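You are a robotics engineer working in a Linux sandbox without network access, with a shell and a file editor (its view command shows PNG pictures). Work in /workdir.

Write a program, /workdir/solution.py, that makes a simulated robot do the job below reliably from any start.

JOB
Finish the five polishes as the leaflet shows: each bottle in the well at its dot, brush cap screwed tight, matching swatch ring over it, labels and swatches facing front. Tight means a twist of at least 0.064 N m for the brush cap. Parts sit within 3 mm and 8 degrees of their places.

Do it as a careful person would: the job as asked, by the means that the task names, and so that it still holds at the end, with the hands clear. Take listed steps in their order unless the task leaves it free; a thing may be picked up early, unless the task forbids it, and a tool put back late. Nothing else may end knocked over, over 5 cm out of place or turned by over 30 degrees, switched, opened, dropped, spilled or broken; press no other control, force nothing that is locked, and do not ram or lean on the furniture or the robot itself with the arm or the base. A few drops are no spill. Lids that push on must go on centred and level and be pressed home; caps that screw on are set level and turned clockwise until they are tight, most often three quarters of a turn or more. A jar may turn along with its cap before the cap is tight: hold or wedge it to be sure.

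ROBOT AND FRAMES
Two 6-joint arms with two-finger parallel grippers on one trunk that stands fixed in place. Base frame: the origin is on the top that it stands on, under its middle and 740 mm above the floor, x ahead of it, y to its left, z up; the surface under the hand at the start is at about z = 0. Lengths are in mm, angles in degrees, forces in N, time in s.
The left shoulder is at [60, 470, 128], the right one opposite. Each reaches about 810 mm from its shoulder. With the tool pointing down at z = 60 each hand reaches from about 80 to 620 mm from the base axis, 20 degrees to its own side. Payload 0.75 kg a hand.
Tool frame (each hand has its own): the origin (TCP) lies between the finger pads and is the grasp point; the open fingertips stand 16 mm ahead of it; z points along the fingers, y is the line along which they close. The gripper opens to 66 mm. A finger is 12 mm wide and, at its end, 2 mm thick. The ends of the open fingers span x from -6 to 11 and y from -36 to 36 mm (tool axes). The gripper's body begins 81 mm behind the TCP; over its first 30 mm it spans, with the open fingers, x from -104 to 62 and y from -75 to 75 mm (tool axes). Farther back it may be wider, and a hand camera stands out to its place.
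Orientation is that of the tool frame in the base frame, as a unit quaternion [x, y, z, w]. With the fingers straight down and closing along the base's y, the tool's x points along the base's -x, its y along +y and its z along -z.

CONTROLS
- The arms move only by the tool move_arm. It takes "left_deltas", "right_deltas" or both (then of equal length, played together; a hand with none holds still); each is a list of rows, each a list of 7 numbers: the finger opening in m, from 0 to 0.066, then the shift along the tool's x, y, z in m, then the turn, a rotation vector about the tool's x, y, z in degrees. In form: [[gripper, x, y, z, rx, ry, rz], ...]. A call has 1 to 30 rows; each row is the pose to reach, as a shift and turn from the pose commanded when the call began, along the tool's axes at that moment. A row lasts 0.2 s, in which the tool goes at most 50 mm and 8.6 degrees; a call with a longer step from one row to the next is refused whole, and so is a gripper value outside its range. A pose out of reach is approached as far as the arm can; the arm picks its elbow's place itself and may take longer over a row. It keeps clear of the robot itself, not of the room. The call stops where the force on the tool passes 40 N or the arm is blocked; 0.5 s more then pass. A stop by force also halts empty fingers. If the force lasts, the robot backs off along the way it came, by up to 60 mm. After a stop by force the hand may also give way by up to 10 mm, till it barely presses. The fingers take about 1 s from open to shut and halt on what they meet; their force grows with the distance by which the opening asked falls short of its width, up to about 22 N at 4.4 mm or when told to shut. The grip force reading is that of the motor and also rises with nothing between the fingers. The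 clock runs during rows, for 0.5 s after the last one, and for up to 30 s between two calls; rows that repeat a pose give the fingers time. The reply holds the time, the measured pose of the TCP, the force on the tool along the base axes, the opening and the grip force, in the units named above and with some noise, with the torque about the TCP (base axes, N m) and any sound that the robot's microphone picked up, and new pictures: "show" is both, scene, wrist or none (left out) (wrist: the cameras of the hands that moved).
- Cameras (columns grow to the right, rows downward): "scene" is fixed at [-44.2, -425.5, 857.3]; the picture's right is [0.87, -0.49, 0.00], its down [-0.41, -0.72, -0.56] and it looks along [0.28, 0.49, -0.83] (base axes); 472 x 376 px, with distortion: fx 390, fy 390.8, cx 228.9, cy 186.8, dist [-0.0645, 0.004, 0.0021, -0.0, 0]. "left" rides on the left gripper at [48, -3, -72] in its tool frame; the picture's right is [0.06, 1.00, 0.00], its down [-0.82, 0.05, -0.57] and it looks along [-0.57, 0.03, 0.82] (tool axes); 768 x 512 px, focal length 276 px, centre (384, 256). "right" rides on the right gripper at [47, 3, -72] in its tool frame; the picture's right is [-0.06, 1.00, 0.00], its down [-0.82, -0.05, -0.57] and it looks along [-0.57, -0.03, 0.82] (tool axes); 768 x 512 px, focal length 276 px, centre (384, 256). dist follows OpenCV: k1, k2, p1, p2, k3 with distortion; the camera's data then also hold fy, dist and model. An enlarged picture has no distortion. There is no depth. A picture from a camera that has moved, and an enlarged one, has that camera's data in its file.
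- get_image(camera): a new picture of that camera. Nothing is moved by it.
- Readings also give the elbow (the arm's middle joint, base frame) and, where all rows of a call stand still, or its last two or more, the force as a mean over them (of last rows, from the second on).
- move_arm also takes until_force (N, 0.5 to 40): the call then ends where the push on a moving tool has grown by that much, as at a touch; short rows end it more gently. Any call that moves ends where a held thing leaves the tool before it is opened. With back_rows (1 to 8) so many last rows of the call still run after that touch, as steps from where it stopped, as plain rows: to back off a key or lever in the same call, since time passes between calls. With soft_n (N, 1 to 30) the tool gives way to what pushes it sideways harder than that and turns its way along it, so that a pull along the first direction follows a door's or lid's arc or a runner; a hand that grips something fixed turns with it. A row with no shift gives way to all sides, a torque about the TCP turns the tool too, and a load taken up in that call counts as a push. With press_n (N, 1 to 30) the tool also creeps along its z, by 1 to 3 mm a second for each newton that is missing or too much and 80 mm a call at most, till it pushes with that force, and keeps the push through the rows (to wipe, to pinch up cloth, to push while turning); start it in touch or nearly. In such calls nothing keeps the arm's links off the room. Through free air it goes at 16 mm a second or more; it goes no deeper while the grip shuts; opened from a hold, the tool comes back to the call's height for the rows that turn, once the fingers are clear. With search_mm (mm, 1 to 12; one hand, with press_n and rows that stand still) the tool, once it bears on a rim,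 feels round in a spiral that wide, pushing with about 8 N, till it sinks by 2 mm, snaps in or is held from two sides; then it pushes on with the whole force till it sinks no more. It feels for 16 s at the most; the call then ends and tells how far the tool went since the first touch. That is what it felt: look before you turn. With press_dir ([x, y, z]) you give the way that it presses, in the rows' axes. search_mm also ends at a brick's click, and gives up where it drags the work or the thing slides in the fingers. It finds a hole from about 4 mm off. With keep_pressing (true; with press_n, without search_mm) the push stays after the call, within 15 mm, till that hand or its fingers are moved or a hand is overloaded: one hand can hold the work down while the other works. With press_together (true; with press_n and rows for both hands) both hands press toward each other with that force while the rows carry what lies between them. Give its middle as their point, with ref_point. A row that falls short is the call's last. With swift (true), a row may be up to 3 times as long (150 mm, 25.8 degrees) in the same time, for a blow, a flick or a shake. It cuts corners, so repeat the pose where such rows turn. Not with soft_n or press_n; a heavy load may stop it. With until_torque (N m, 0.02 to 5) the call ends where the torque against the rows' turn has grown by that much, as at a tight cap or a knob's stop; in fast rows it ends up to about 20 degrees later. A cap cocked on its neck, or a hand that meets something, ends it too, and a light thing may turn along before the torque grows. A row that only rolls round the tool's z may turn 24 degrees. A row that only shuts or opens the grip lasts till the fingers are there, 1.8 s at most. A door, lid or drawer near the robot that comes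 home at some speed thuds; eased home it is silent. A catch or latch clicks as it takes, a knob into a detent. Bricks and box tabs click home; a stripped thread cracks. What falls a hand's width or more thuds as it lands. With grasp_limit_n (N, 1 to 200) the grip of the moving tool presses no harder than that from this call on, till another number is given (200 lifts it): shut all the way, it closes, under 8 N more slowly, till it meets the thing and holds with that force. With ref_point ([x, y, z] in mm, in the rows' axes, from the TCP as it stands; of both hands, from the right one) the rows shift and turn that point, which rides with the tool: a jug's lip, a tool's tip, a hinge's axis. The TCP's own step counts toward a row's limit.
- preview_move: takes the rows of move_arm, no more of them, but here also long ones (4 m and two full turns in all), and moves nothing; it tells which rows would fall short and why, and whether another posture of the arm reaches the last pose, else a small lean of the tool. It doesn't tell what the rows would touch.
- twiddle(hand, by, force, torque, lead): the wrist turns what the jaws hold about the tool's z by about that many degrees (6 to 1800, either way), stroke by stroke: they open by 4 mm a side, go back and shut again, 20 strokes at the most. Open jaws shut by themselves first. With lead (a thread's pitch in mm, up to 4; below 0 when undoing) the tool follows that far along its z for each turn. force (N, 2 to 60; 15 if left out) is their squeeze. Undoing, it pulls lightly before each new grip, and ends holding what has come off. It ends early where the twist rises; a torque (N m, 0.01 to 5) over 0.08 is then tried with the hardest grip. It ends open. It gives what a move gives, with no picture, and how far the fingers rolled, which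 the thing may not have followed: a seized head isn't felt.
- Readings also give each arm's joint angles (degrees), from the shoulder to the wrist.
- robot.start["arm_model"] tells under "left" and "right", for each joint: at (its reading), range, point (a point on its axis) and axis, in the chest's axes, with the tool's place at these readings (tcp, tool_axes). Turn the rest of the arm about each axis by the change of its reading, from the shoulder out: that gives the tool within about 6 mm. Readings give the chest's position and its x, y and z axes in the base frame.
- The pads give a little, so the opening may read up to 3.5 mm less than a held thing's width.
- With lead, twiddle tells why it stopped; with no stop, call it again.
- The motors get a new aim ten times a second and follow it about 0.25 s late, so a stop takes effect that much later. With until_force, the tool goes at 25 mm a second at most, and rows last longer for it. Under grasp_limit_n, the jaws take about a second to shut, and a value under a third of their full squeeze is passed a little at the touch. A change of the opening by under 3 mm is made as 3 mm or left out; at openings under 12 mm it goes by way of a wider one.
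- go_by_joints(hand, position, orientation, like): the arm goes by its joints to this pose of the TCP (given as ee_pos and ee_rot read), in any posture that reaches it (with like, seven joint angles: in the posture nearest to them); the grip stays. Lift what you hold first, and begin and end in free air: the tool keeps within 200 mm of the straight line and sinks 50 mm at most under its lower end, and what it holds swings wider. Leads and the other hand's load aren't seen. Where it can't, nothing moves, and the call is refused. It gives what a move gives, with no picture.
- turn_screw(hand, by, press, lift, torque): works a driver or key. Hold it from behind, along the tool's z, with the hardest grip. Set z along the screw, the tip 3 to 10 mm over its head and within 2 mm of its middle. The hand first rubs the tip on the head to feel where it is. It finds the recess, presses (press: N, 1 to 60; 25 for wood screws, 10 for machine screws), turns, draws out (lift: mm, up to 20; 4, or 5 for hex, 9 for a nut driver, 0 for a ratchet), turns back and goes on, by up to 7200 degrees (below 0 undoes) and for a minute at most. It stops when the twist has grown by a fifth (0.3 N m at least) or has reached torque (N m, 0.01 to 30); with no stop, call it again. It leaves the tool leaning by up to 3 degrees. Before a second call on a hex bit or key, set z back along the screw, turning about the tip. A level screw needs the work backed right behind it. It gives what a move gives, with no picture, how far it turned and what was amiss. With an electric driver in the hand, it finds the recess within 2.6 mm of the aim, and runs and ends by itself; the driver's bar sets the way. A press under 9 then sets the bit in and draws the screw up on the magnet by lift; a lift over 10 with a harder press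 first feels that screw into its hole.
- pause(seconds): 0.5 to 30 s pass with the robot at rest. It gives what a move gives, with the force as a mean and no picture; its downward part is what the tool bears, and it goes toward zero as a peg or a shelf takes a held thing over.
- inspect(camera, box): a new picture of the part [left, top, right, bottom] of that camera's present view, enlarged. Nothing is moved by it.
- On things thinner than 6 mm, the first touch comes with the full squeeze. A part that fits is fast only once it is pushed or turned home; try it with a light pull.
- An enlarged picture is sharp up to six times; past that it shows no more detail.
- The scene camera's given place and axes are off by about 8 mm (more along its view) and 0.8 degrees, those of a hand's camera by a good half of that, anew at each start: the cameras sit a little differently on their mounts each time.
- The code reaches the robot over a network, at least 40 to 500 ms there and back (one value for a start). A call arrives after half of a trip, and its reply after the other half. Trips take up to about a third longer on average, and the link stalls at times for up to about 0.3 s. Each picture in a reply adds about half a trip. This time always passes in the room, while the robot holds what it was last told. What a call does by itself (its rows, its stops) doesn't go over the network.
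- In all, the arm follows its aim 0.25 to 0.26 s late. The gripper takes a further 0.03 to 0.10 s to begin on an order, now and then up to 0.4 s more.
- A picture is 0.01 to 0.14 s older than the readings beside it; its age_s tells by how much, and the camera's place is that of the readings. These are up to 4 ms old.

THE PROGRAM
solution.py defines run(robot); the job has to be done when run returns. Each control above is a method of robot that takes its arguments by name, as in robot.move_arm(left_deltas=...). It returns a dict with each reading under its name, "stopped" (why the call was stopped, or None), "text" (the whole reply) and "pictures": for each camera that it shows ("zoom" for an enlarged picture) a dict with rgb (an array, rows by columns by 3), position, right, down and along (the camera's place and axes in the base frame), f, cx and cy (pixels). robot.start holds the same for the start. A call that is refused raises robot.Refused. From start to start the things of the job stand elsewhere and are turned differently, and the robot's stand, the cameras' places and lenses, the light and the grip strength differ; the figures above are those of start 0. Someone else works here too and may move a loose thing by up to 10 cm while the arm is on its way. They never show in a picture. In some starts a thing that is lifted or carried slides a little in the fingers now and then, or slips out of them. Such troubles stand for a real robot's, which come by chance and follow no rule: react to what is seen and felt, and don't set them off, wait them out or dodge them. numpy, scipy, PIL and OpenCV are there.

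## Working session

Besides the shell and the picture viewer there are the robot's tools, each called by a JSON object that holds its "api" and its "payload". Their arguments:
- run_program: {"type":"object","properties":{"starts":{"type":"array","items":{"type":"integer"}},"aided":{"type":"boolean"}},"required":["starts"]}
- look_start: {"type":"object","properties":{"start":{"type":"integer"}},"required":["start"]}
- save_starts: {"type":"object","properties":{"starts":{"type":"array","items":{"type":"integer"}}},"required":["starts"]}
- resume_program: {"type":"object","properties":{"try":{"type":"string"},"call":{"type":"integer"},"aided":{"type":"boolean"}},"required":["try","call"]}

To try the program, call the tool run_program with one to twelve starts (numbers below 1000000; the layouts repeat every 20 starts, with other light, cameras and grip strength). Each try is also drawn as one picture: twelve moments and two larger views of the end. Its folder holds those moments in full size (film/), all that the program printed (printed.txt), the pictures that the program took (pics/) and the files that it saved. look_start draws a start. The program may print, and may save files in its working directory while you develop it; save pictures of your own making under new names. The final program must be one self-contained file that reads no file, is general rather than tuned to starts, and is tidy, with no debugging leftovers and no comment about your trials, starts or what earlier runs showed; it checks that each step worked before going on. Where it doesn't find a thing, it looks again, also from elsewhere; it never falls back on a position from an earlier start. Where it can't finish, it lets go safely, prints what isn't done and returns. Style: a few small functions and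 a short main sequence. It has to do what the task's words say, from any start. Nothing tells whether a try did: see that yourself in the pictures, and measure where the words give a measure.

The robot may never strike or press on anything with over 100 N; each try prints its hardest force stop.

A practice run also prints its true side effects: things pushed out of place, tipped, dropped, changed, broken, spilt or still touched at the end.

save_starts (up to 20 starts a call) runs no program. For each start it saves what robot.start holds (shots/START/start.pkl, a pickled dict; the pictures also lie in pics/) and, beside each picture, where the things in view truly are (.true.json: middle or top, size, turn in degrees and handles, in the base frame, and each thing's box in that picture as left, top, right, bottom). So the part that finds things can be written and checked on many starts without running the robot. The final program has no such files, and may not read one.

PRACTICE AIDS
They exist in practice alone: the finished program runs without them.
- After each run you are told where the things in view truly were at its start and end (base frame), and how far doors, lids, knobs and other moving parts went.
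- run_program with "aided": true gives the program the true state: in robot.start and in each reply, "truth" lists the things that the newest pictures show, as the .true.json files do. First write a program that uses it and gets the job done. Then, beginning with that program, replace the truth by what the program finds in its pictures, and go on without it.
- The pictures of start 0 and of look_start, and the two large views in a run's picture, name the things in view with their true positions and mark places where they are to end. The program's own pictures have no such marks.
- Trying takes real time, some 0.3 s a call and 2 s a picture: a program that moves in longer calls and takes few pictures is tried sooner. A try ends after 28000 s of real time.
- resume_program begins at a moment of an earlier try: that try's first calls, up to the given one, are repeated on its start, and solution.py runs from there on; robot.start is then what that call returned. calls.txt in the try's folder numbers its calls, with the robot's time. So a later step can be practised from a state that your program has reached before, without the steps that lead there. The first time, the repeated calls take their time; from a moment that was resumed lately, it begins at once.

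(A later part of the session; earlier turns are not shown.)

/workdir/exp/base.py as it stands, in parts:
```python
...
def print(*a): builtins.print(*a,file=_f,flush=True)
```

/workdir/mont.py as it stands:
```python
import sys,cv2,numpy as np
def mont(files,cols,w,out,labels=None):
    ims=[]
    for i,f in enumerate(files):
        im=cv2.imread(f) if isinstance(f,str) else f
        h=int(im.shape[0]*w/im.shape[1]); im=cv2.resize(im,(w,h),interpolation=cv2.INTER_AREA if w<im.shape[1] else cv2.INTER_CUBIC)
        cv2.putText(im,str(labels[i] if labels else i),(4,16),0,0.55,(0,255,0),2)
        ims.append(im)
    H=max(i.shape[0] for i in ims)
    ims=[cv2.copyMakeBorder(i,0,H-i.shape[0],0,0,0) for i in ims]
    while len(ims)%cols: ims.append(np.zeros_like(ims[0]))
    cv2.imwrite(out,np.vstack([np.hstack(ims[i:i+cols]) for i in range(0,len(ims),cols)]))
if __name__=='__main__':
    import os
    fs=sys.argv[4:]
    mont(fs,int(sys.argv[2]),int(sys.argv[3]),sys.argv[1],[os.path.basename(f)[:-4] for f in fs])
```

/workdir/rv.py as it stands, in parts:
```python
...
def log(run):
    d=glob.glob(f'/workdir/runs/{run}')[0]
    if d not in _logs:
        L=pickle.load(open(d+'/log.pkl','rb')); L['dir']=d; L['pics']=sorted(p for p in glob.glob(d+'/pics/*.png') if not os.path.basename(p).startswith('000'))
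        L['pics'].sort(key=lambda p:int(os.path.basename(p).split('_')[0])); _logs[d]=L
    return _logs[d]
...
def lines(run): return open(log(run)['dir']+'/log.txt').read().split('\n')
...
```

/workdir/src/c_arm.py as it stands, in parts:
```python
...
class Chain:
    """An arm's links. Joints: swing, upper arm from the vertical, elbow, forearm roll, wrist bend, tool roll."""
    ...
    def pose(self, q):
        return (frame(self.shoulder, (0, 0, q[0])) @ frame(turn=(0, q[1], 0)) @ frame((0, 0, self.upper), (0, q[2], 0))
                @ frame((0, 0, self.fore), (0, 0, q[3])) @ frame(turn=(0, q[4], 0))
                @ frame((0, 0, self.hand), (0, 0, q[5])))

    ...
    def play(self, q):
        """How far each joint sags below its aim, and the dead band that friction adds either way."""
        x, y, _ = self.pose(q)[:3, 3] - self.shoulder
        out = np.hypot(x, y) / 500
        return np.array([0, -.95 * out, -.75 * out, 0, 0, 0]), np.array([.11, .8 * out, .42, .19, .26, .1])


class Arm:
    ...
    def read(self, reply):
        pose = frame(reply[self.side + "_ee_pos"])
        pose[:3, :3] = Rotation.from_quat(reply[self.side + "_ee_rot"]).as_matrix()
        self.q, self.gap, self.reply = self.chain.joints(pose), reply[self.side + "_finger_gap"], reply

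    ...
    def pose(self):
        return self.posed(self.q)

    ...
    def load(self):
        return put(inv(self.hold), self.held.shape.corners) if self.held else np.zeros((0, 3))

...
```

```bash
cd /workdir && python3 - <<'E'
exec(open('/workdir/rv.py').read())
L=log('024_start301')
for m in L['moves']:
    if 1095<m['t']<1130: print('%.0f'%m['t'],m['n'],'T' if m['touching'] else ' ','goal-before',(m['goal']-m['before'])[:5],'miss',(m['goal']-m['q'])[:5],'lag',(m['aims'][-1]-m['goal'])[1:3],'trim',m['trim'][:,1:3].ravel())
E
python3 mont.py /tmp/m.png 3 440 runs/024_start301/v017.jpg runs/024_start301/v096.jpg runs/024_start301/v098.jpg
```

```text
1099 15   goal-before [  17.08   66.23 -109.37   -0.03   45.62] miss [-0.48  1.22  1.55  0.47 -1.23] lag [-1.61  0.09] trim [0.45 0.42 0.8  0.55]
1101 6   goal-before [ 0.94 -1.81  9.14 -0.28 -5.85] miss [-0.15 -0.18  1.24  0.41 -0.52] lag [-1.37  0.32] trim [0.67 0.42 0.8  0.78]
1102 1   goal-before [-0.15 -0.18  1.24  0.41 -0.52] miss [-0.5  -0.25  1.36  0.43 -0.61] lag [-1.45  0.35] trim [0.59 0.42 0.8  0.8 ]
1103 1   goal-before [-0.5  -0.25  1.36  0.43 -0.61] miss [-0.47  0.36 -0.14  0.25  0.72] lag [-1.56  0.35] trim [0.48 0.42 0.8  0.8 ]
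1104 1   goal-before [-0.47  0.36 -0.14  0.25  0.72] miss [-0.28 -0.62  1.6   0.02 -1.29] lag [ 0.63 -0.87] trim [0.65 0.42 0.8  0.74]
1104 1   goal-before [-0.28 -0.62  1.6   0.02 -1.29] miss [-0.17 -0.71  1.45  0.04 -0.8 ] lag [-1.4   0.28] trim [0.65 0.65 0.58 0.74]
1105 1   goal-before [-0.17 -0.71  1.45  0.04 -0.8 ] miss [-0.14  0.39  0.01  0.05  0.41] lag [-1.62  0.35] trim [0.42 0.65 0.58 0.8 ]
1107 6 T goal-before [-0.14  0.23  2.59  0.04 -1.98] miss [-0.07  0.21  1.16  0.26 -0.13] lag [0.23 0.35] trim [0.59 0.65 0.58 0.8 ]
1108 1   goal-before [ 0. -0.  0. -0. -0.] miss [-0.03  0.01 -0.01  0.04 -0.11] lag [ 0.36 -0.62] trim [0.63 0.68 0.25 0.36]
1109 2   goal-before [ 0.01  0.37 -3.43  0.01  3.01] miss [ 0.06 -0.36  1.21 -0.04 -0.75] lag [ 0.4  -0.65] trim [0.59 0.65 0.58 0.8 ]
1110 2   goal-before [-1.13  1.89 -2.76  0.28  1.95] miss [ 0.08  0.72  1.15  0.1  -0.73] lag [-1.46  0.34] trim [0.59 0.8  0.41 0.8 ]
1112 5   goal-before [ 1.69 -2.18  8.63 -1.26 -5.39] miss [-0.22 -0.33  0.59  0.4   0.29] lag [-1.24  0.35] trim [0.8  0.8  0.41 0.8 ]
1113 1   goal-before [-0.22 -0.33  0.59  0.4   0.29] miss [-0.07 -0.08  0.51 -0.07  0.03] lag [-1.39  0.35] trim [0.65 0.8  0.41 0.8 ]
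1114 1   goal-before [-0.07 -0.08  0.51 -0.07  0.03] miss [-0.01 -0.13  0.58  0.   -0.19] lag [-1.44  0.35] trim [0.61 0.8  0.41 0.8 ]
1115 1   goal-before [-0.01 -0.13  0.58  0.   -0.19] miss [ 0.01 -0.2   0.76  0.15 -0.36] lag [-1.43  0.35] trim [0.61 0.8  0.41 0.8 ]
1116 1   goal-before [ 0.01 -0.2   0.76  0.15 -0.36] miss [ 0.04 -0.09  0.54  0.06 -0.04] lag [-1.52  0.35] trim [0.52 0.8  0.41 0.8 ]
1117 1   goal-before [ 0.04 -0.09  0.54  0.06 -0.04] miss [ 0.   -0.17  1.28  0.09 -0.43] lag [-1.57  0.35] trim [0.49 0.8  0.41 0.8 ]
1118 6 T goal-before [-0.   -0.25  3.73  0.07 -2.74] miss [-0.01  0.44  0.76  0.14  0.36] lag [-1.57  0.35] trim [0.49 0.8  0.41 0.8 ]
1119 1   goal-before [ 0. -0.  0.  0.  0.] miss [ 0. -0.  0.  0.  0.] lag [ 0.37 -0.62] trim [0.63 0.68 0.25 0.36]
1120 2   goal-before [ 0.01  0.24 -3.1   0.03  2.81] miss [ 0.04  0.04  0.69 -0.2  -0.29] lag [ 0.24 -0.5 ] trim [0.49 0.8  0.41 0.8 ]
1122 2   goal-before [-1.04  2.03 -2.77  0.01  2.47] miss [0.13 0.68 0.25 0.05 0.29] lag [-1.06  0.34] trim [0.49 0.8  0.43 0.8 ]
1124 4   goal-before [ 1.12 -0.57  4.39  0.11 -2.07] miss [-0.01 -0.57  1.24  0.07 -0.23] lag [-1.33  0.34] trim [0.71 0.8  0.43 0.8 ]
1124 1   goal-before [-0.01 -0.57  1.24  0.07 -0.23] miss [-0.04 -0.16  0.91  0.1  -0.01] lag [-1.56  0.34] trim [0.49 0.8  0.43 0.8 ]
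1125 1   goal-before [-0.04 -0.16  0.91  0.1  -0.01] miss [-0.09 -0.26  1.09 -0.1  -0.25] lag [-1.63  0.34] trim [0.41 0.8  0.43 0.8 ]
1126 1   goal-before [-0.09 -0.26  1.09 -0.1  -0.25] miss [-0.06 -0.07  0.75 -0.   -0.05] lag [-1.75  0.34] trim [0.3  0.8  0.43 0.8 ]
1127 1   goal-before [-0.06 -0.07  0.75 -0.   -0.05] miss [-0.09  0.17  0.44  0.1   0.43] lag [-1.79  0.34] trim [0.26 0.8  0.43 0.8 ]
1128 1   goal-before [-0.09  0.17  0.44  0.1   0.43] miss [-0.   -0.45  0.5   0.02 -0.42] lag [0.26 0.34] trim [0.26 0.8  0.43 0.8 ]
1129 4 T goal-before [-0.01 -0.55  2.99 -0.01 -2.76] miss [-0.01  0.17  1.36  0.03 -0.26] lag [-1.78  0.34] trim [0.26 0.8  0.23 0.8 ]
1130 1   goal-before [ 0. -0.  0.  0.  0.] miss [ 0. -0.  0.  0.  0.] lag [ 0.37 -0.62] trim [0.63 0.68 0.25 0.36]
```

View /tmp/m.png

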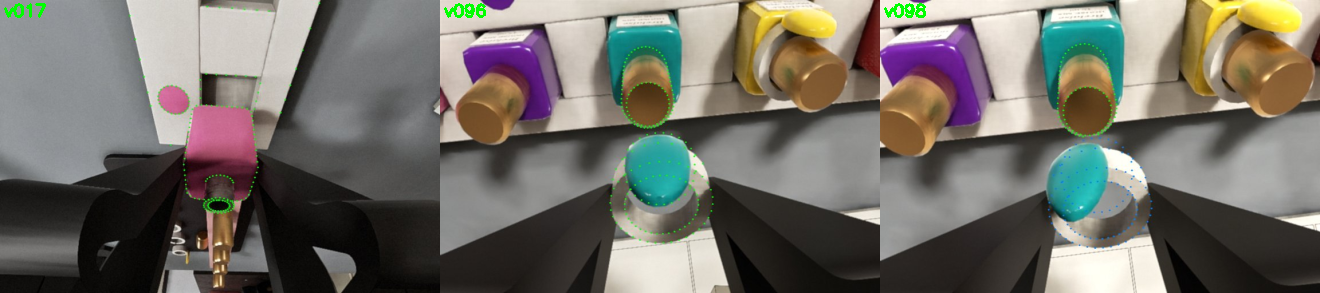

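```bash
cd /workdir && cat > drift.py <<'E'
exec(open('/workdir/rv.py').read())
start=pickle.load(open('/workdir/shots/0/start.pkl','rb'))
for run in sys.argv[1:]:
    L=log(run); txt=lines(run)
    stops=[float(l.split()[0]) for l in txt if ' stopped ' in l and 'TROUBLE' not in l]
    t_screw=min(float(l.split()[0]) for l in txt if 'screw_cap' in l); t_ring=min([float(l.split()[0]) for l in txt if 'hang_ring' in l] or [1e9]); t_cap=min(float(l.split()[0]) for l in txt if 'seat_cap' in l)
    for side in ('left','right'):
        ch=Chain(start,side); out=[]
        for name,a,b in (('bottles',0,t_cap),('caps',t_cap,t_screw),('screw',t_screw,t_ring),('rings',t_ring,1e9)):
            D=[]
            for m in L['moves']:
                d=m['goal']-m['before']
                if m['side']==side and a<m['t']<b and not m['touching'] and not m['stopped'] and (abs(d[:3])>.7).all():
                    sag,band=ch.play(m['goal']); true_aim=m['q']+sag+band*np.sign(d)
                    D.append((ch.pose(m['aims'][-1])-ch.pose(true_aim))[:3,3])
            if len(D)>3: out.append('%s %s±%.1f'%(name,np.median(D,0).round(1),np.median(norm(D-np.median(D,0),axis=1))))
        print(run[-3:],side[0],' | '.join(out))
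E
python3 drift.py 024_start301 024_start302 024_start303 024_start123 024_start136 024_start139 019_start125 019_start130; grep -m3 "  stopped" runs/024_start301/log.txt | cut -c1-330
```

```text
301 l bottles [-0.8 -0.2  2.8]±2.9 | screw [-0.6  2.7 -7.2]±1.3 | rings [-2.3  2.  -7.7]±3.2
301 r bottles [ 0.4 -0.3  0.7]±2.6 | caps [-0.1 -1.1  0.6]±4.4 | screw [-1.4 -0.9 -0.7]±2.6 | rings [ -2.1  -2.7 -11.1]±3.1
302 l bottles [-0.2  0.1  7.8]±3.2 | caps [-0.9 -0.   9.2]±1.3 | screw [-0.5  2.9 -5.8]±5.1
302 r bottles [-0.8 -2.  -5. ]±5.7 | caps [-0.2 -1.8 -9. ]±4.6 | screw [ -0.9  -2.6 -10. ]±3.1 | rings [-1.  -1.7 -7. ]±2.7
303 l bottles [-1.5  1.5 -2.3]±4.3 | caps [ 0.2 -0.3 -1.3]±1.9 | screw [-1.5  2.  -6. ]±1.6 | rings [-1.8  2.2 -6.5]±3.2
303 r bottles [ 2.1 -1.8  4.1]±3.9 | caps [ 1.8 -3.1  8.2]±2.3 | screw [ 0.9 -1.9  3.7]±5.5 | rings [-2.3 -3.8 -9.1]±2.4
123 l bottles [-1.4  0.6  3.9]±2.0 | screw [-1.9  2.9 -5.1]±2.4 | rings [-2.   2.7 -6.7]±2.0
123 r bottles [ 0.5 -0.3  1.7]±1.7 | caps [ 0.2 -0.4  1.6]±2.0 | screw [ 0.2 -1.1  1.3]±2.3 | rings [-3.4 -4.2 -8.2]±3.0
136 l bottles [-0.1  0.6  1.8]±2.3 | screw [-1.   1.8 -8.2]±2.1 | rings [-1.3  1.4 -9.5]±5.4
136 r bottles [-0.7 -1.2  1.5]±2.6 | caps [-0.8 -1.   0.8]±2.9 | screw [-2.1 -1.9 -5.2]±2.8 | rings [-4.1 -2.7 -7.3]±3.6
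139 l bottles [-0.9 -0.1  3.1]±2.5 | caps [-0.  -0.3  0.9]±3.6 | screw [-0.9  1.6 -7.1]±2.2 | rings [-0.8  2.2 -6.4]±4.6
139 r bottles [ 0.5 -1.9  0.5]±1.4 | caps [-1.6 -2.9 -1.5]±3.9 | rings [-2.5 -2.8 -9.5]±4.5
125 l bottles [-1.3 -0.5  3. ]±2.1
125 r bottles [ 0.2 -0.5  1.4]±1.4 | caps [ 0.1 -1.9 -0.7]±2.5 | screw [-1.4 -1.6 -4.3]±5.3 | rings [-3.2 -3.3 -9. ]±2.5
130 l bottles [-1.6 -0.2  2.7]±3.0 | screw [-1.4  2.2 -8.6]±0.6 | rings [-1.5  1.7 -6.1]±3.3
130 r bottles [ 1.4 -1.6  1.1]±1.9 | caps [ 1.  -0.8  0.5]±3.1 | rings [-0.  -1.4  4.2]±1.6
 700 c424 v71   stopped None -0.03 [0.22 0.21 0.14] 36.61
 763 c454 v73   stopped None 0.01 [0.21 0.2  0.13] 45.96
 832 c486 v75   stopped None 0.01 [0.24 0.17 0.14] 40.03
```

```bash
cd /workdir && grep -n -i "stop" runs/024_start301/calls.txt | head -5 | cut -c1-300; sed -n 420,428p runs/024_start301/calls.txt | cut -c1-200; grep -rh -i -m2 "torque" runs/01[0-8]*/log.txt runs/00*/printed.txt 2>/dev/null | grep -i "stop\|ended" | cut -c1-330 | sort | uniq | head -5; awk '$1>=660 && $1<=712' runs/024_start301/log.txt | cut -c1-150
```

```text
420 688.3 s move_arm
421 695.3 s move_arm
422 696.7 s move_arm
423 698.1 s move_arm
424 699.6 s move_arm
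425 700.8 s move_arm
426 702.6 s move_arm
427 704.3 s move_arm
428 704.4 s inspect
roll 282.0 [289.0, 152.1, 71.7] j6 34.9 F [2.1, -3.1, 1.7] Tz -0.07 gap 16.8 stopped in row 14 (left hand): the torque grew by the amount asked; the commanded pose is now the measured one | ['stopped in row 14 (left hand): the torque grew by the amount asked; the commanded pose is now the measured one']
 666 c409 v71 stroke 0.02 129.96 17.10 [ 0.79 -1.06  1.5 ]
 671 c412 v71 settle 1 [ 0.22 -0.38 -0.74]
 679 c414 v71 stroke 0.03 129.33 16.40 [ 1.95  0.31 -4.69]
 687 c419 v71 settle 3 [ 0.43  0.31 -0.24]
 700 c424 v71   stopped None -0.03 [0.22 0.21 0.14] 36.61
 700 c424 v71 stroke 0.22 36.61 16.80 [ 2.03 -0.23 -3.38]
 704 c428 v72 see gold cap 0.88 [-0.38  2.4  -3.92 -0.02  0.14 -1.2 ]
 704 c428 v72 see purple bottle 0.61 [ 0.33  1.58  0.83  0.   -0.95 -0.55]
 704 c428 v72 RIM 37.78 [0.72 0.16 0.26] 0.14 0.95
 704 c428 v72 ===== screw_cap teal
 712 c431 v73 see gold cap 0.89 [ 0.45  0.54  0.92  0.2  -0.2  -0.67]
```

```bash
cd /workdir && f(){ echo "--- $1"; awk -v a=$2 -v b=$3 '$1>=a && $1<=b' runs/024_start$1/log.txt | grep -vE "settle|lined|spot" | cut -c1-140; }; f 136 538 563; f 304 372 411 | tail -22; f 139 1085 1141
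```

```text
--- 136
 539 c344 v72 lowered 10 [ 0.49 -0.15  0.04] [1.5, 1.8, 5.2]
 539 c345 v73 in hand gold cap 0.98 0.98 [-0.15  0.13  0.28 -0.17 -0.08  0.04]
 539 c345 v73 see yellow bottle 0.88 [ 1.55 -0.26  0.89  0.62  0.52 -0.53]
 539 c345 v73 hovering [ 0.11 -0.21 10.24] over 10.45 tilt 0.38
 544 c350 v73 PECK 1 in [-0.16 -0.13 -4.45] aim [0. 0. 0.]
 544 c351 v74 in hand gold cap 0.93 0.97 [ 0.22 -0.21 -0.08 -0.19 -0.21 -0.03]
 544 c351 v74 see yellow bottle 0.53 [ 1.66  0.93  1.44 -0.89  0.03  0.12]
 544 c351 v74 hovering [ 2.62 -0.   -5.36] over -2.24 tilt 1.12
 551 c357 v74 PECK 2 in [ 0.48 -0.21 -2.59] aim [ 1.96 -0.73 -2.57]
 551 c358 v75 in hand gold cap 1.00 0.96 [ 0.05  0.04 -0.05  0.21 -0.18 -0.24]
 551 c358 v75 see yellow bottle 0.50 [ 1.21 11.51  4.09  2.57  2.38 -3.74]
 551 c358 v75 hovering [10.14 -2.23 -8.13] over 5.38 tilt 0.78
 551 c358 v75 TROUBLE the brush has missed the bottle
 555 c360 v75 ===== seat_cap yellow
 555 c360 v75 END 8.04 [ 315.18 -115.16   55.86] 0.00 [ 60.92  31.1   81.64 -17.43  68.76  97.46]
 557 c362 v76 in hand gold cap 0.80 0.80 [-0.11  0.11 -0.14  0.31  0.28 -0.1 ]
 557 c362 v76 see yellow bottle 0.24 [-4.   -4.37 -0.43  0.77 -5.22  1.91]
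 562 c366 v78 TROUBLE the rack is not as it was
 381 c244 v53 PECK 7 in [ 0.5   1.13 -5.6 ] aim [ 1.72 -0.14 -2.59]
 381 c245 v54 in hand gold cap 0.98 0.98 [ 0.02  0.    0.03 -0.04 -0.05 -0.04]
 381 c245 v54 see teal bottle 0.54 [ 0.5   1.39 -0.55 -2.58  0.32  1.06]
 381 c245 v54 hovering [ 5.17 -0.04  3.19] over 9.41 tilt 1.18
 381 c245 v54 TROUBLE the brush has missed the bottle
 385 c247 v54 ===== seat_cap teal
 385 c247 v54 END 3.21 [216.82  15.66  57.54] 0.00 [ 78.03  46.16  56.05 -14.49  79.09 100.93]
 386 c249 v55 in hand gold cap 0.97 0.97 [ 0.04 -0.09 -0.18  0.08  0.13 -0.12]
 386 c249 v55 see teal bottle 0.88 [ 0.79 -0.55 -1.15  0.41 -0.22 -1.12]
 390 c252 v55 lowered 20 [ 0.35  0.3  -0.57] [0.1, 1.4, 4.5]
 392 c253 v55 lowered 10 [-0.2   0.13 -2.48] [-0.3, 2.7, 4.6]
 392 c254 v56 in hand gold cap 1.00 1.00 [-0.04  0.06  0.14 -0.08 -0.09 -0.03]
 392 c254 v56 see teal bottle 0.60 [ 1.22  0.53 10.05  1.25 -2.19 -3.3 ]
 392 c254 v56 hovering [ 0.56  0.62 -4.79] over -4.39 tilt 0.08
 398 c259 v57 see gold cap 0.56 [-3.88 -1.26  0.9  -1.47 -2.5  -0.83]
 398 c259 v57 see teal bottle 0.50 [ 0.06  6.32  1.91 -0.28  2.9  -2.99]
 398 c259 v57 RIM 54.28 [ 7.5  -6.35  4.03] 2.90 2.91
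 410 c264 v59 see gold cap 0.86 [-0.97 -0.29  3.65 -3.19 -7.71 -0.68]
 410 c264 v59 see teal bottle 0.80 [ 0.7  -1.23 -0.86 -0.1  -0.33  6.14]
 410 c264 v59 RIM 46.85 [-0.71 -1.06  9.51] 8.35 0.34
 410 c264 v59 see gold cap 0.90 [ 0.16 -0.2   0.23 -0.02 -0.18 -0.66]
 410 c264 v59 TROUBLE the cap has not slipped over the neck
--- 139
1095 c629 v100   stopped None 0.00 [ 0.04 -0.01  0.  ] -25.04
1095 c629 v100 stroke 0.04 -25.04 0.00 [ 2.58  2.61 -2.14]
1113 c637 v100 stroke 0.03 129.65 0.00 [1.77 0.41 1.39]
1122 c642 v101 TROUBLE the cap is not screwed down tight
1125 c644 v101 ===== screw_cap red
1130 c647 v103 see gold cap 0.00 [-1.32 -8.34 -3.85 -2.46  0.75  0.36]
1130 c647 v103 see gold cap 0.00 [-1.63 -9.38 -0.52 -0.84  1.97 -0.45]
1132 c650 v105 stray gold cap 0.82 (array([385., 193.,  50.]), 86)
1132 c650 v105 see red bottle 0.33 [1.17 0.28 0.78 0.33 0.91 0.99]
1132 c650 v105   gold cap (array([370., 121.,  45.]), -104, 1, True)
1132 c650 v105   gold cap (array([331., -49.,  46.]), -102, 0, True)
1132 c650 v105   gold cap (array([358.,  64.,  46.]), -104, 0, True)
1132 c650 v105   gold cap (array([345.,   7.,  47.]), -104, 0, True)
1132 c650 v105   gold cap (array([385., 193.,  50.]), 159, 86, True)
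1132 c650 v105 PLAN gold cap 24 17.82 left lean 65.00 [-28.18  27.38  93.84 -26.26  58.06 -84.06]
1140 c652 v106 see gold cap 0.38 [ 3.81  1.79 -1.42  2.15 -1.67 -0.08]
1140 c652 v106 TROUBLE the gold cap is no longer where it was
```

```bash
cd /workdir && wc -l src/*.py && cat src/a_shapes.py
```

```text
  258 src/a_shapes.py
  241 src/b_vision.py
  269 src/c_arm.py
  336 src/d_bench.py
  452 src/e_job.py
   39 src/z_dbg.py
 1595 total
"""Finishes five nail polishes: bottles into the rack, brush caps screwed on, swatch rings over them.

Poses are 4 x 4 matrices in the base frame; lengths are in mm and angles in degrees.
"""
import copy
from functools import cache

import cv2
import numpy as np
from numpy.linalg import inv, norm
from scipy.optimize import least_squares
from scipy.spatial.transform import Rotation


# ---------------------------------------------------------------- geometry

def frame(at=(0, 0, 0), turn=(0, 0, 0)):
    pose = np.eye(4)
    pose[:3, :3] = cv2.Rodrigues(np.radians(np.array(turn, float)))[0]
    pose[:3, 3] = at
    return pose


def spin(angle):
    return frame(turn=(0, 0, angle))


def raised(pose, height):
    return frame((0, 0, height)) @ pose


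def put(pose, points):
    return np.asarray(points, float) @ pose[:3, :3].T + pose[:3, 3]


def turn_of(pose):
    return Rotation.from_matrix(pose[:3, :3]).as_rotvec(degrees=True)


def offset(a, b):
    """Shift and turn that lead from pose a to pose b, in a's axes."""
    step = inv(a) @ b
    return np.r_[step[:3, 3], turn_of(step)]


def yaw_of(pose):
    return np.degrees(np.arctan2(pose[1, 0] - pose[0, 1], pose[0, 0] + pose[1, 1]))


def tilt_of(pose):
    return np.degrees(np.arccos(np.clip(pose[2, 2], -1, 1)))


def level(pose):
    """The pose set upright on the spot."""
    return frame(pose[:3, 3], (0, 0, yaw_of(pose)))


def on_table(pose):
    return raised(level(pose), -pose[2, 3])


def grid(*axes):
    return np.stack(np.meshgrid(*axes, indexing="ij"), -1).reshape(-1, len(axes)).astype(float)


def span(reach, step):
    return np.arange(-(reach // step), reach // step + 1) * step


# ---------------------------------------------------------------- shapes
# Edges are rows of point and direction, in the thing's own frame. Its front is at -y.

BOARD, HOLDER = 6, 38


def hoop(radius, z, count=24, at=(0, 0)):
    angle = np.arange(count) * 2 * np.pi / count
    x, y, zero = np.cos(angle), np.sin(angle), np.zeros(count)
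    return np.c_[at[0] + radius * x, at[1] + radius * y, np.add(z, zero), -y, x, zero]


def line(a, b, count):
    a, step = np.array(a, float), np.subtract(b, a)
    return np.c_[a + np.linspace(.1, .9, count)[:, None] * step, np.tile(step / norm(step), (count, 1))]


def oblong(x, y, z, count, at=(0, 0)):
    corners = np.array([[-x, -y, z], [x, -y, z], [x, y, z], [-x, y, z]]) + [*at, 0]
    return np.vstack([line(corners[i - 1], corners[i], count[i % 2]) for i in range(4)])


def rounded_square(half, z):
    corner = hoop(5, z, 12, (half - 5, half - 5))[:4, :3]
    return np.vstack([put(spin(angle), corner) for angle in (0, 90, 180, 270)])


def outline(corners, eye, count):
    """Edges spread evenly along the silhouette of a convex body."""
    rays = corners - eye
    ahead = rays.mean(0) / norm(rays.mean(0))
    across = np.cross(ahead, (.3, .5, .8))
    flat = rays @ np.c_[across, np.cross(ahead, across)] / (rays @ ahead)[:, None]
    hull = cv2.convexHull(flat.astype("f4") * 1000, returnPoints=False).ravel()
    hull = np.r_[hull, hull[0]]
    way = np.r_[0, np.cumsum(norm(np.diff(flat[hull], axis=0), axis=1))]
    index, share = np.divmod(np.interp((np.arange(count) + .5) * way[-1] / count, way, range(len(way))), 1)
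    index = index.astype(int)
    steps = np.diff(corners[hull], axis=0)[index]
    return np.c_[corners[hull][index] + steps * share[:, None], steps / norm(steps, axis=1)[:, None]]


def near_side(edges, eye):
    return edges[((eye - edges[:, :3])[:, :2] * edges[:, :2]).sum(1) > 0]


def standing(height):
    return frame((0, 0, height))


def lying(height, tilt=90):
    return frame((0, 0, height), (tilt, 0, 0))


# A shape lists where its colour shows (painted), how it rests as a rule (stances) and after a fall, and how it is held:
# the spot on the pads that meets its axis, the height of the fingertips, and the tool's turns and leans.


class Bottle:
    name, width, height, neck = "bottle", 30, 36, 47
    body = np.vstack([rounded_square(*ring) for ring in ((12.55, 0), (14.8, 1.8), (14.8, 34.6), (13.5, 36))])
    solids = body, hoop(6.5, (neck, height) * 6, 12)[:, :3]
    corners = np.vstack(solids)
    painted = hoop(11, height, 12)[:, :3]
    middle, yaws = (0, 0, 26), np.arange(0, 90, 10)
    stances, fallen = [standing(BOARD)], [standing(10), lying(22), lying(6, 17), lying(6, 17) @ spin(45)]
    pad, tips, turns, leans, lying_leans = (3, 0, 6), 18, np.arange(0, 360, 90), (0, 10, 20), (-42, 46, 52, 90, -90)
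    label = grid((-8, -4, 0, 4, 8), [-15.2], (17, 20, 23, 26, 29, 31))

    @staticmethod
    def edges(eye):
        return np.vstack([outline(Bottle.body, eye, 60), hoop(6.08, Bottle.neck), hoop(4.37, Bottle.neck),
                          near_side(hoop(6.08, Bottle.height), eye)])


class LyingBottle(Bottle):
    """The neck tells which way it points."""
    painted, middle = grid((-7, 7), (-7, 7), (7, 13)), (0, 0, 16)

    @staticmethod
    def edges(eye):
        neck = outline(np.vstack([hoop(6.3, z)[:, :3] for z in (Bottle.height, Bottle.neck)]), eye, 40)
        edges = np.vstack([neck, hoop(4.37, Bottle.neck)]) if eye[2] > Bottle.neck + .3 * norm(eye) else neck
        past = (edges[:, 2:3] - Bottle.height) / np.maximum(edges[:, 2:3] - eye[2], 1e-3)
        off_axis = abs(edges[:, :2] + past * (eye[:2] - edges[:, :2])).max(1)
        return np.vstack([outline(Bottle.body, eye, 60), edges[off_axis > min(14, np.median(off_axis))]])


class Cap:
    name, width, height, brush = "cap", 18, 34, 28
    body = np.vstack([hoop(*ring, 32)[:, :3] for ring in ((9, 0), (9, 31.6), (7.2, height))])
    solids = body, hoop(2.5, (-brush, 0) * 4, 8)[:, :3]
    corners = np.vstack(solids)
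    painted = grid((-3, 3), (-3, 3), (12, 22, 32))
    middle, yaws = (0, 0, 22), [0]
    stances = [standing(HOLDER), lying(BOARD + 8)]
    fallen = [standing(HOLDER), lying(14), lying(40), lying(25, 115), lying(35, 135), lying(20, 70)]
    pad, tips, turns, leans, lying_leans = (3, 0, 6), 9, np.arange(0, 360, 15), (15, 25, 35, 45, 55), (55, 65, 90, -90, 115)

    @staticmethod
    def edges(eye):
        top = [hoop(7.2, Cap.height, 32)] if eye[2] > Cap.height + 10 else []
        return np.vstack([outline(Cap.body, eye, 56), *top])


class LyingCap(Cap):
    """The stem tells which way it points."""
    stem = np.vstack([hoop(1.4, -15, 12), hoop(1.4, -3, 12)])[:, :3]

    @staticmethod
    def edges(eye):
        return np.vstack([Cap.edges(eye), outline(LyingCap.stem, eye, 20)])


class HeldCap(Cap):
    """The brush tells how it sits in the fingers."""
    tuft = np.vstack([hoop(*ring, 16)[:, :3] for ring in ((2.05, -16), (2.5, -23.5), (.9, -28.3))])

    @staticmethod
    def edges(eye):
        tuft = outline(HeldCap.tuft, eye, 30)
        return np.vstack([outline(Cap.body, eye, 130), hoop(7.2, Cap.height, 32),
                          tuft[tuft[:, 2] < -9 * (eye[2] + 15) / norm(eye[:2]) - 1]])


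class Ring:
    name, width, height = "ring", 27, 9
    body = np.vstack([hoop(size, 0)[:, [0, 2, 1]] * (7.8, 1, 12.5) + (0, y, 11.8)
                      for y, size in ((-12.8, 1), (-15.9, 1), (-17.2, .42))])
    solids = np.vstack([hoop(13.5, 0), hoop(13.5, height)])[:, :3], body
    corners = np.vstack(solids)
    painted = grid((-3, 0, 3), [-14.8], (13, 17, 20))
    middle, yaws = (0, -15, 14), np.arange(0, 360, 10)
    stances, fallen = [standing(BOARD)], [standing(4), standing(21), lying(10, 22), lying(10, -22)]
    pad, tips, turns, leans, lying_leans = (4, 0, 12), 1.5, (75, 90, 105, 255, 270, 285), (0, 10, 20), ()

    @staticmethod
    def edges(eye):
        return np.vstack([hoop(13.5, Ring.height, 36), hoop(9.75, Ring.height, 36),
                          near_side(hoop(13.5, 0), eye), outline(Ring.body, eye, 28)])


def seen_as(shape, pose):
    return {Bottle: LyingBottle, Cap: LyingCap}.get(shape, shape) if tilt_of(pose) > 45 else shape


class Rack:
    half, floor = np.array([150, 38.4, 21]), 9.3
    colours = ("red", "yellow", "teal", "purple", "pink")
    dots, wells = grid(span(116, 58), [-24.6], [21]), grid(span(116, 58), [6.4], [floor])
    top = np.vstack([hoop(8.7, 21, 24, dot[:2]) for dot in dots] + [oblong(*half, (8, 30))]
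                    + [oblong(15.85, 15.85, 21, (6, 6), well[:2]) for well in wells])

    @staticmethod
    def edges(eye):
        return Rack.top


class Fingers:
    """The gripper, in the tool frame."""
    tip, open = 16, 66

    @staticmethod
    def corners(gap):
        """One finger's outline: up its inner edge, across its tip and down its ridge."""
        return np.array([[-10.4, 2.3, -14], [-.83, 0, 16], [9.08, 0, 15.9], [9.08, 1.38, 15.9],
                         [13.16, 9.84, -4.1]]) + (0, gap / 2, 0)

    @staticmethod
    def edges(eye):
        pairs = [Fingers.corners(Fingers.open) * (1, side, 1) for side in (1, -1)]
        return np.vstack([line(c[i], c[i + 1], 14) for c in pairs for i in (0, 1, 3)])

    @staticmethod
    @cache
    def bulk(gap):
        """Points on the outside of the fingers, the body and the cameras."""
        back = np.array([0, 6, 13, 20, 30, 45, 60])
        fingers = [np.c_[-.8 - .32 * back + x * (9.9 + .52 * back), side * (gap / 2 + y * (1.4 + .42 * back)), 16 - back]
                   for x in (0, .5, 1) for y in (0, 1) for side in (1, -1)]
        return np.vstack(fingers + [grid((40, 62), (-10, 10), (-62, -85)), grid((-28, 28), span(75, 25), (-81, -111)),
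                                    grid((-60, -85, -110), span(32, 32), (-109, -153)), hoop(40, -190, 8)[:, :3]])

    @staticmethod
    def shadow(gap):
        """Points round all that one finger hides from the hand's camera."""
        root = np.array([[-34, 8, -88], [-34, 90, -88], [17, 20, -24], [12, 90, -34]]) + (0, gap / 2, 0)
        return np.vstack([Fingers.corners(gap), root])
```

```bash
cd /workdir && cat src/b_vision.py
```

```text
# ---------------------------------------------------------------- vision

# Hue, its tolerance, and least saturation.
PAINTS = {"red": (358, 11, .55), "yellow": (49, 10, .5), "teal": (178, 20, .35), "purple": (274, 20, .35),
          "pink": (330, 16, .25), "gold": (33, 15, .42)}
STANDING, LOOSE, FALLEN = (3, 3, 3, .5, .5, 4), (3, 3, 3, 3, 3, 4), (8, 8, 8, 8, 8, 8)


class View:
    """A picture with the pose of its camera. It keeps track of which of its pixels have a clear sight."""

    def __init__(self, picture, camera, zoom=1):
        self.rgb, self.zoom = picture["rgb"], zoom
        self.image = cv2.GaussianBlur(self.rgb.astype("f4"), (0, 0), .7)
        self.camera, self.focal = camera, picture["f"]
        self.centre = np.array([picture["cx"], picture["cy"]], float)
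        self.hsv = cv2.cvtColor(self.image / 255, cv2.COLOR_RGB2HSV)
        self.clear = np.zeros(self.image.shape[:2], "f4")
        self.clear[3:-3, 3:-3] = 1
        coarse = cv2.GaussianBlur(self.rgb.astype("f4"), (0, 0), .7 * zoom)
        dx, dy = (cv2.Sobel(coarse, -1, *order) * zoom / 8 for order in ((1, 0), (0, 1)))
        slopes = np.dstack([(dx * dx - dy * dy).sum(2), 2 * (dx * dy).sum(2)])
        self.grain = cv2.GaussianBlur(slopes / ((dx * dx + dy * dy).sum(2)[..., None] + 20), (0, 0), zoom)

    def pixels(self, points):
        seen = (points - self.camera[:3, 3]) @ self.camera[:3, :3]
        return seen[..., :2] / np.maximum(seen[..., 2:], 1) * self.focal + self.centre

    def at_height(self, pixel, z):
        ray = self.camera[:3, :3] @ np.r_[(pixel - self.centre) / self.focal, 1]
        return self.camera[:3, 3] + ray * (z - self.camera[2, 3]) / min(ray[2], -1e-3)

    def scale(self, point):
        """Pixels per mm at that point."""
        return self.focal / max((point - self.camera[:3, 3]) @ self.camera[:3, 2], 1)

    def eye(self, pose):
        return put(inv(pose), self.camera[:3, 3])

    def without(self, solids):
        """The view less what these convex bodies cover."""
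        view = copy.copy(self)
        view.clear = self.clear.copy()
        for corners in solids:
            hull = cv2.convexHull(np.clip(self.pixels(corners), -9000, 9000).astype("i4"))
            cv2.fillConvexPoly(view.clear, hull, 0)
            cv2.polylines(view.clear, [hull], True, 0, int(2 + 3 * self.zoom))
        return view

    def height_over(self, base, point):
        """How high a point lies that is right above the base point. Errors in the depth of either drop out."""
        eye = self.camera[:3, 3]
        ray = point - eye
        return eye[2] + ray[2] * ((base - eye)[:2] @ ray[:2]) / (ray[:2] @ ray[:2]) - base[2]

    def paint(self, colour):
        hue, saturation, value = cv2.split(self.hsv)
        if colour == "white":
            return ((saturation < .3) & (value > .35)).astype("f4")
        aim, tolerance, least = PAINTS[colour]
        return ((abs((hue - aim + 180) % 360 - 180) < tolerance) & (saturation > least) & (value > .08)).astype("f4")

    def trace(self, pose, edges):
        """Where the edges fall in the picture, and their normals there."""
        spots = self.pixels(put(pose, edges[:, :3]))
        along = self.pixels(put(pose, edges[:, :3] + .1 * edges[:, 3:])) - spots
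        return spots, along[:, ::-1] * (1, -1) / (norm(along, axis=1)[:, None] + 1e-9)


def sample(image, spots):
    spots = np.clip(spots, -9, 9999).astype("f4")
    found = cv2.remap(image, spots.reshape(-1, *spots.shape[-2:]), None, cv2.INTER_LINEAR)
    return found.reshape(spots.shape[:-1] + image.shape[2:])


def visible_edges(view, shape, pose, floor):
    edges = shape.edges(view.eye(pose))
    return edges[put(pose, edges[:, :3])[:, 2] > floor]


def match(view, shape, poses, shifts, paint=None, floor=-np.inf, least=.6):
    """Of all these poses, each shifted in all these ways, the one whose edges and colour suit the picture best."""
    best, best_pose = -1, poses[0]
    for pose in poses:
        edges = visible_edges(view, shape, pose, floor)
        x, y = view.trace(pose, edges)[1].T
        spots = view.pixels(put(pose, edges[:, :3]) + shifts[:, None])
        clear = sample(view.clear, spots)
        scores = ((sample(view.grain, spots) * np.c_[x * x - y * y, 2 * x * y]).sum(2) * clear).sum(1)
        scores /= np.maximum(clear.sum(1), min(least * len(edges), 45))
        if paint is not None:
            scores += .3 * sample(paint, view.pixels(put(pose, shape.painted) + shifts[:, None])).mean(1)
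        if scores.max() > best:
            best, best_pose = scores.max(), frame(shifts[scores.argmax()]) @ pose
    return best_pose


def nearest_edges(view, spots, normals, reach):
    """How far along each normal the picture has an edge, and whether it has one."""
    steps = span(reach + 1, .5)
    colours = sample(view.image, spots[:, None] + steps[:, None] * normals[:, None])
    slope = norm(colours[:, 2:] - colours[:, :-2], axis=2)
    before, here, after = slope[:, :-2], slope[:, 1:-1], slope[:, 2:]
    peaks = np.where((here >= before) & (here > after) & (here > 4), np.sqrt(here), 0)
    pick = np.arange(len(spots)), (peaks * np.exp(-(steps[2:-2] / reach) ** 2)).argmax(1)
    fine = (after - before)[pick] / np.maximum(2 * (2 * here - before - after)[pick], 1e-6)
    return steps[2:-2][pick[1]] + .5 * np.clip(fine, -.5, .5), peaks[pick] > 0


def refine(view, shape, pose, slack, floor=-np.inf, start=4, least=.6, axes=None):
    """Fits the pose to edges up to start pixels away, within the slack (shift and turn in its own or the given axes).

    Gives the pose and the share of its edges that the picture bears out; less if under the least share is in sight.
    """
    first, turned = pose, np.kron(np.eye(2), np.eye(3) if axes is None else axes[:3, :3].T @ pose[:3, :3])
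    stiffness = turned.T / np.square(slack) @ turned
    for reach in np.geomspace(start * view.zoom, 1.25 + .25 * view.zoom, int(start + view.zoom)):
        edges = visible_edges(view, shape, pose, floor)
        spots, normals = view.trace(pose, edges)
        clear = sample(view.clear, spots) > .5
        misses, found = nearest_edges(view, spots, normals, reach)
        into_camera = inv(view.camera) @ pose
        seen = put(into_camera, edges[:, :3])
        pull = np.c_[normals, -(normals * (spots - view.centre)).sum(1) / view.focal] * view.focal
        pull = pull / np.maximum(seen[:, 2:], 1) @ into_camera[:3, :3]
        slopes = np.c_[pull, np.radians(np.cross(edges[:, :3], pull))]
        step, gone = np.zeros(6), offset(first, pose)
        for _ in range(4):
            weighted = slopes.T * (clear * found / (1 + (2 * (misses - slopes @ step) / reach) ** 2) ** 2)
            step = np.linalg.solve(weighted @ slopes + stiffness, weighted @ misses - stiffness @ gone)
        pose = pose @ frame(step[:3], step[3:])
    borne_out = clear & found & (abs(misses - slopes @ step) < .55 + .25 * view.zoom)
    return pose, borne_out.sum() / max(clear.sum(), least * len(edges), 1)


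def patches(view, paint, z, apart):
    """The middles of the patches of a paint, as points at height z; the broadest come first."""
    depth = cv2.distanceTransform((paint * view.clear).astype("u1"), cv2.DIST_L2, 3)
    depth = cv2.GaussianBlur(depth, (0, 0), 1)
    points = []
    for _ in range(25):
        _, deepest, _, pixel = cv2.minMaxLoc(depth)
        point = view.at_height(pixel, z)
        if deepest < 1:
            break
        cv2.circle(depth, pixel, int(max(apart * view.scale(point), 1.5 * deepest + 3)), 0, -1)
        if deepest > view.scale(point) and norm((point - view.camera[:3, 3])[:2]) < 1.6 * (view.camera[2, 3] - z):
            points.append(point)
    return points


def painted_share(view, shape, pose, paint):
    spots = view.pixels(put(pose, shape.painted))
    clear = sample(view.clear, spots)
    return (sample(paint, spots) * clear).sum() / max(clear.sum(), len(spots) / 4)


def face_swatch(view, pose, paint):
    """The ring's pose turned so that its swatch covers most of the paint."""
    def covered(angle):
        hull = cv2.convexHull(view.pixels(put(pose @ spin(angle), Ring.body)).astype("f4"))[:, 0]
        inside = hull.mean(0) + np.array([.5, .7, .85])[:, None, None] * (hull - hull.mean(0))
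        return ((sample(paint, inside) - .4) * sample(view.clear, inside)).mean()

    angles = span(40, 2)
    scores = np.array([covered(angle) for angle in angles])
    return pose @ spin(angles[scores >= scores.max() - .03].mean())


def track(view, shape, colour, poses, reach, slack=STANDING, floor=-np.inf, least=.6):
    """The part's pose within reach of one of these, and how well it fits (0 to 1). With no colour, edges alone count."""
    shape, slack = seen_as(shape, poses[0]), np.maximum(slack, LOOSE) if tilt_of(poses[0]) > 4 else slack
    paint = view.paint(colour) if colour else None
    step = max(2.5 * view.zoom / view.scale(poses[0][:3, 3]), reach / 14)
    pose = match(view, shape, poses, grid(span(reach, step), span(reach, step), [0]), paint, floor)
    pose, fit = refine(view, shape, pose, slack, floor, least=least)
    if shape is Ring and colour:
        pose, fit = refine(view, shape, face_swatch(view, pose, paint), (*slack[:5], 1.5), floor, 2, least)
    if shape is LyingCap:
        pose = pose @ spin(-np.degrees(np.arctan2(pose[2, 0], pose[2, 1])))
    DBG.fit(view, shape, pose, fit, floor)  #DBG
    return pose, fit * min(1, painted_share(view, shape, pose, paint) / .6) if colour else fit


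def spot(view, shape, colour, stances, slack, count):
    """The pose and fit of the part that suits best, in one of these stances, one of so many patches of its colour."""
    found = [(None, 0)]
    for stance in stances:
        middle = put(stance, seen_as(shape, stance).middle)
        yaw_sets = [shape.yaws] if tilt_of(stance) < 1 else np.arange(0, 360, 10).reshape(4, -1)
        for point in patches(view, view.paint(colour), middle[2], .8 * shape.width)[:count]:
            for yaws in yaw_sets:
                poses = [frame(point, (0, 0, yaw)) @ frame(-middle) @ stance for yaw in yaws]
                found.append(track(view, shape, colour, poses, 8 if shape is Ring else 18, slack))
    return max(found, key=lambda hit: hit[1])


def spot_rack(view):
    """The rack's pose from its row of dots, and how well it fits. The view's camera may be well off."""
    blobs = [patches(view, view.paint(colour), Rack.half[2], 10)[:6] for colour in Rack.colours]
    rows = []
    for i, j in [(i, j) for i in range(5) for j in range(i + 1, 5)]:
        for a, b in [(a, b) for a in blobs[i] for b in blobs[j] if 46 < norm(b - a) / (j - i) < 70]:
            expected = [a + (b - a) * (k - i) / (j - i) for k in range(5)]
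            row = {k: p for k in range(5) for p in blobs[k] if norm(p - expected[k]) < 7}
            if len(row) >= 3 and not any(str(row) == str(other) for other in rows):
                rows.append(row)
    fits = [fit_dots(view, row) for row in sorted(rows, key=len, reverse=True)[:4]]
    return max(fits, key=lambda hit: hit[1], default=(None, 0))


def fit_dots(view, row):
    dots, points = Rack.dots[list(row)], np.array(list(row.values()))
    x, y, _ = points[-1] - points[0]
    turned = spin(np.degrees(np.arctan2(y, x)))
    guess = frame((points - put(turned, dots)).mean(0)) @ turned
    slack = np.array([30, 30, 12, 3, 3, 10])
    step = least_squares(lambda s: np.r_[(view.pixels(put(guess @ frame(s[:3], s[3:]), dots))
                                          - view.pixels(points)).ravel(), s / slack], np.zeros(6)).x
    return refine(view, Rack, guess @ frame(step[:3], step[3:]), slack, start=6)


def spot_fingers(views, mount):
    """The open fingers' pose in the frame that the mount is given in. They are what stays dark in all views."""
    brightest = np.max([view.rgb for view in views], axis=0)
    lens = {"f": views[0].focal, "cx": views[0].centre[0], "cy": views[0].centre[1]}
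    dark = np.where(brightest.max(2, keepdims=True) < .55 * np.median(brightest[:200].max(2)), 0, [200] * 3)
    shifts = grid(span(14, 1), span(12, 1), span(18, 1.5))
    pose = match(View({"rgb": dark, **lens}, mount), Fingers, [np.eye(4)], shifts)
    return refine(View({"rgb": brightest, **lens}, mount), Fingers, pose, (5, 5, 5, .3, .3, .3))[0]


def label_share(view, pose):
    """How white the bottle's front is where the label belongs; 0 if the view doesn't show that face."""
    eye = view.eye(pose) - Bottle.label.mean(0)
    spots = view.pixels(put(pose, Bottle.label))
    if -eye[1] < .2 * norm(eye) or sample(view.clear, spots).mean() < .8:
        return 0
    return sample(view.paint("white"), spots).mean()
```

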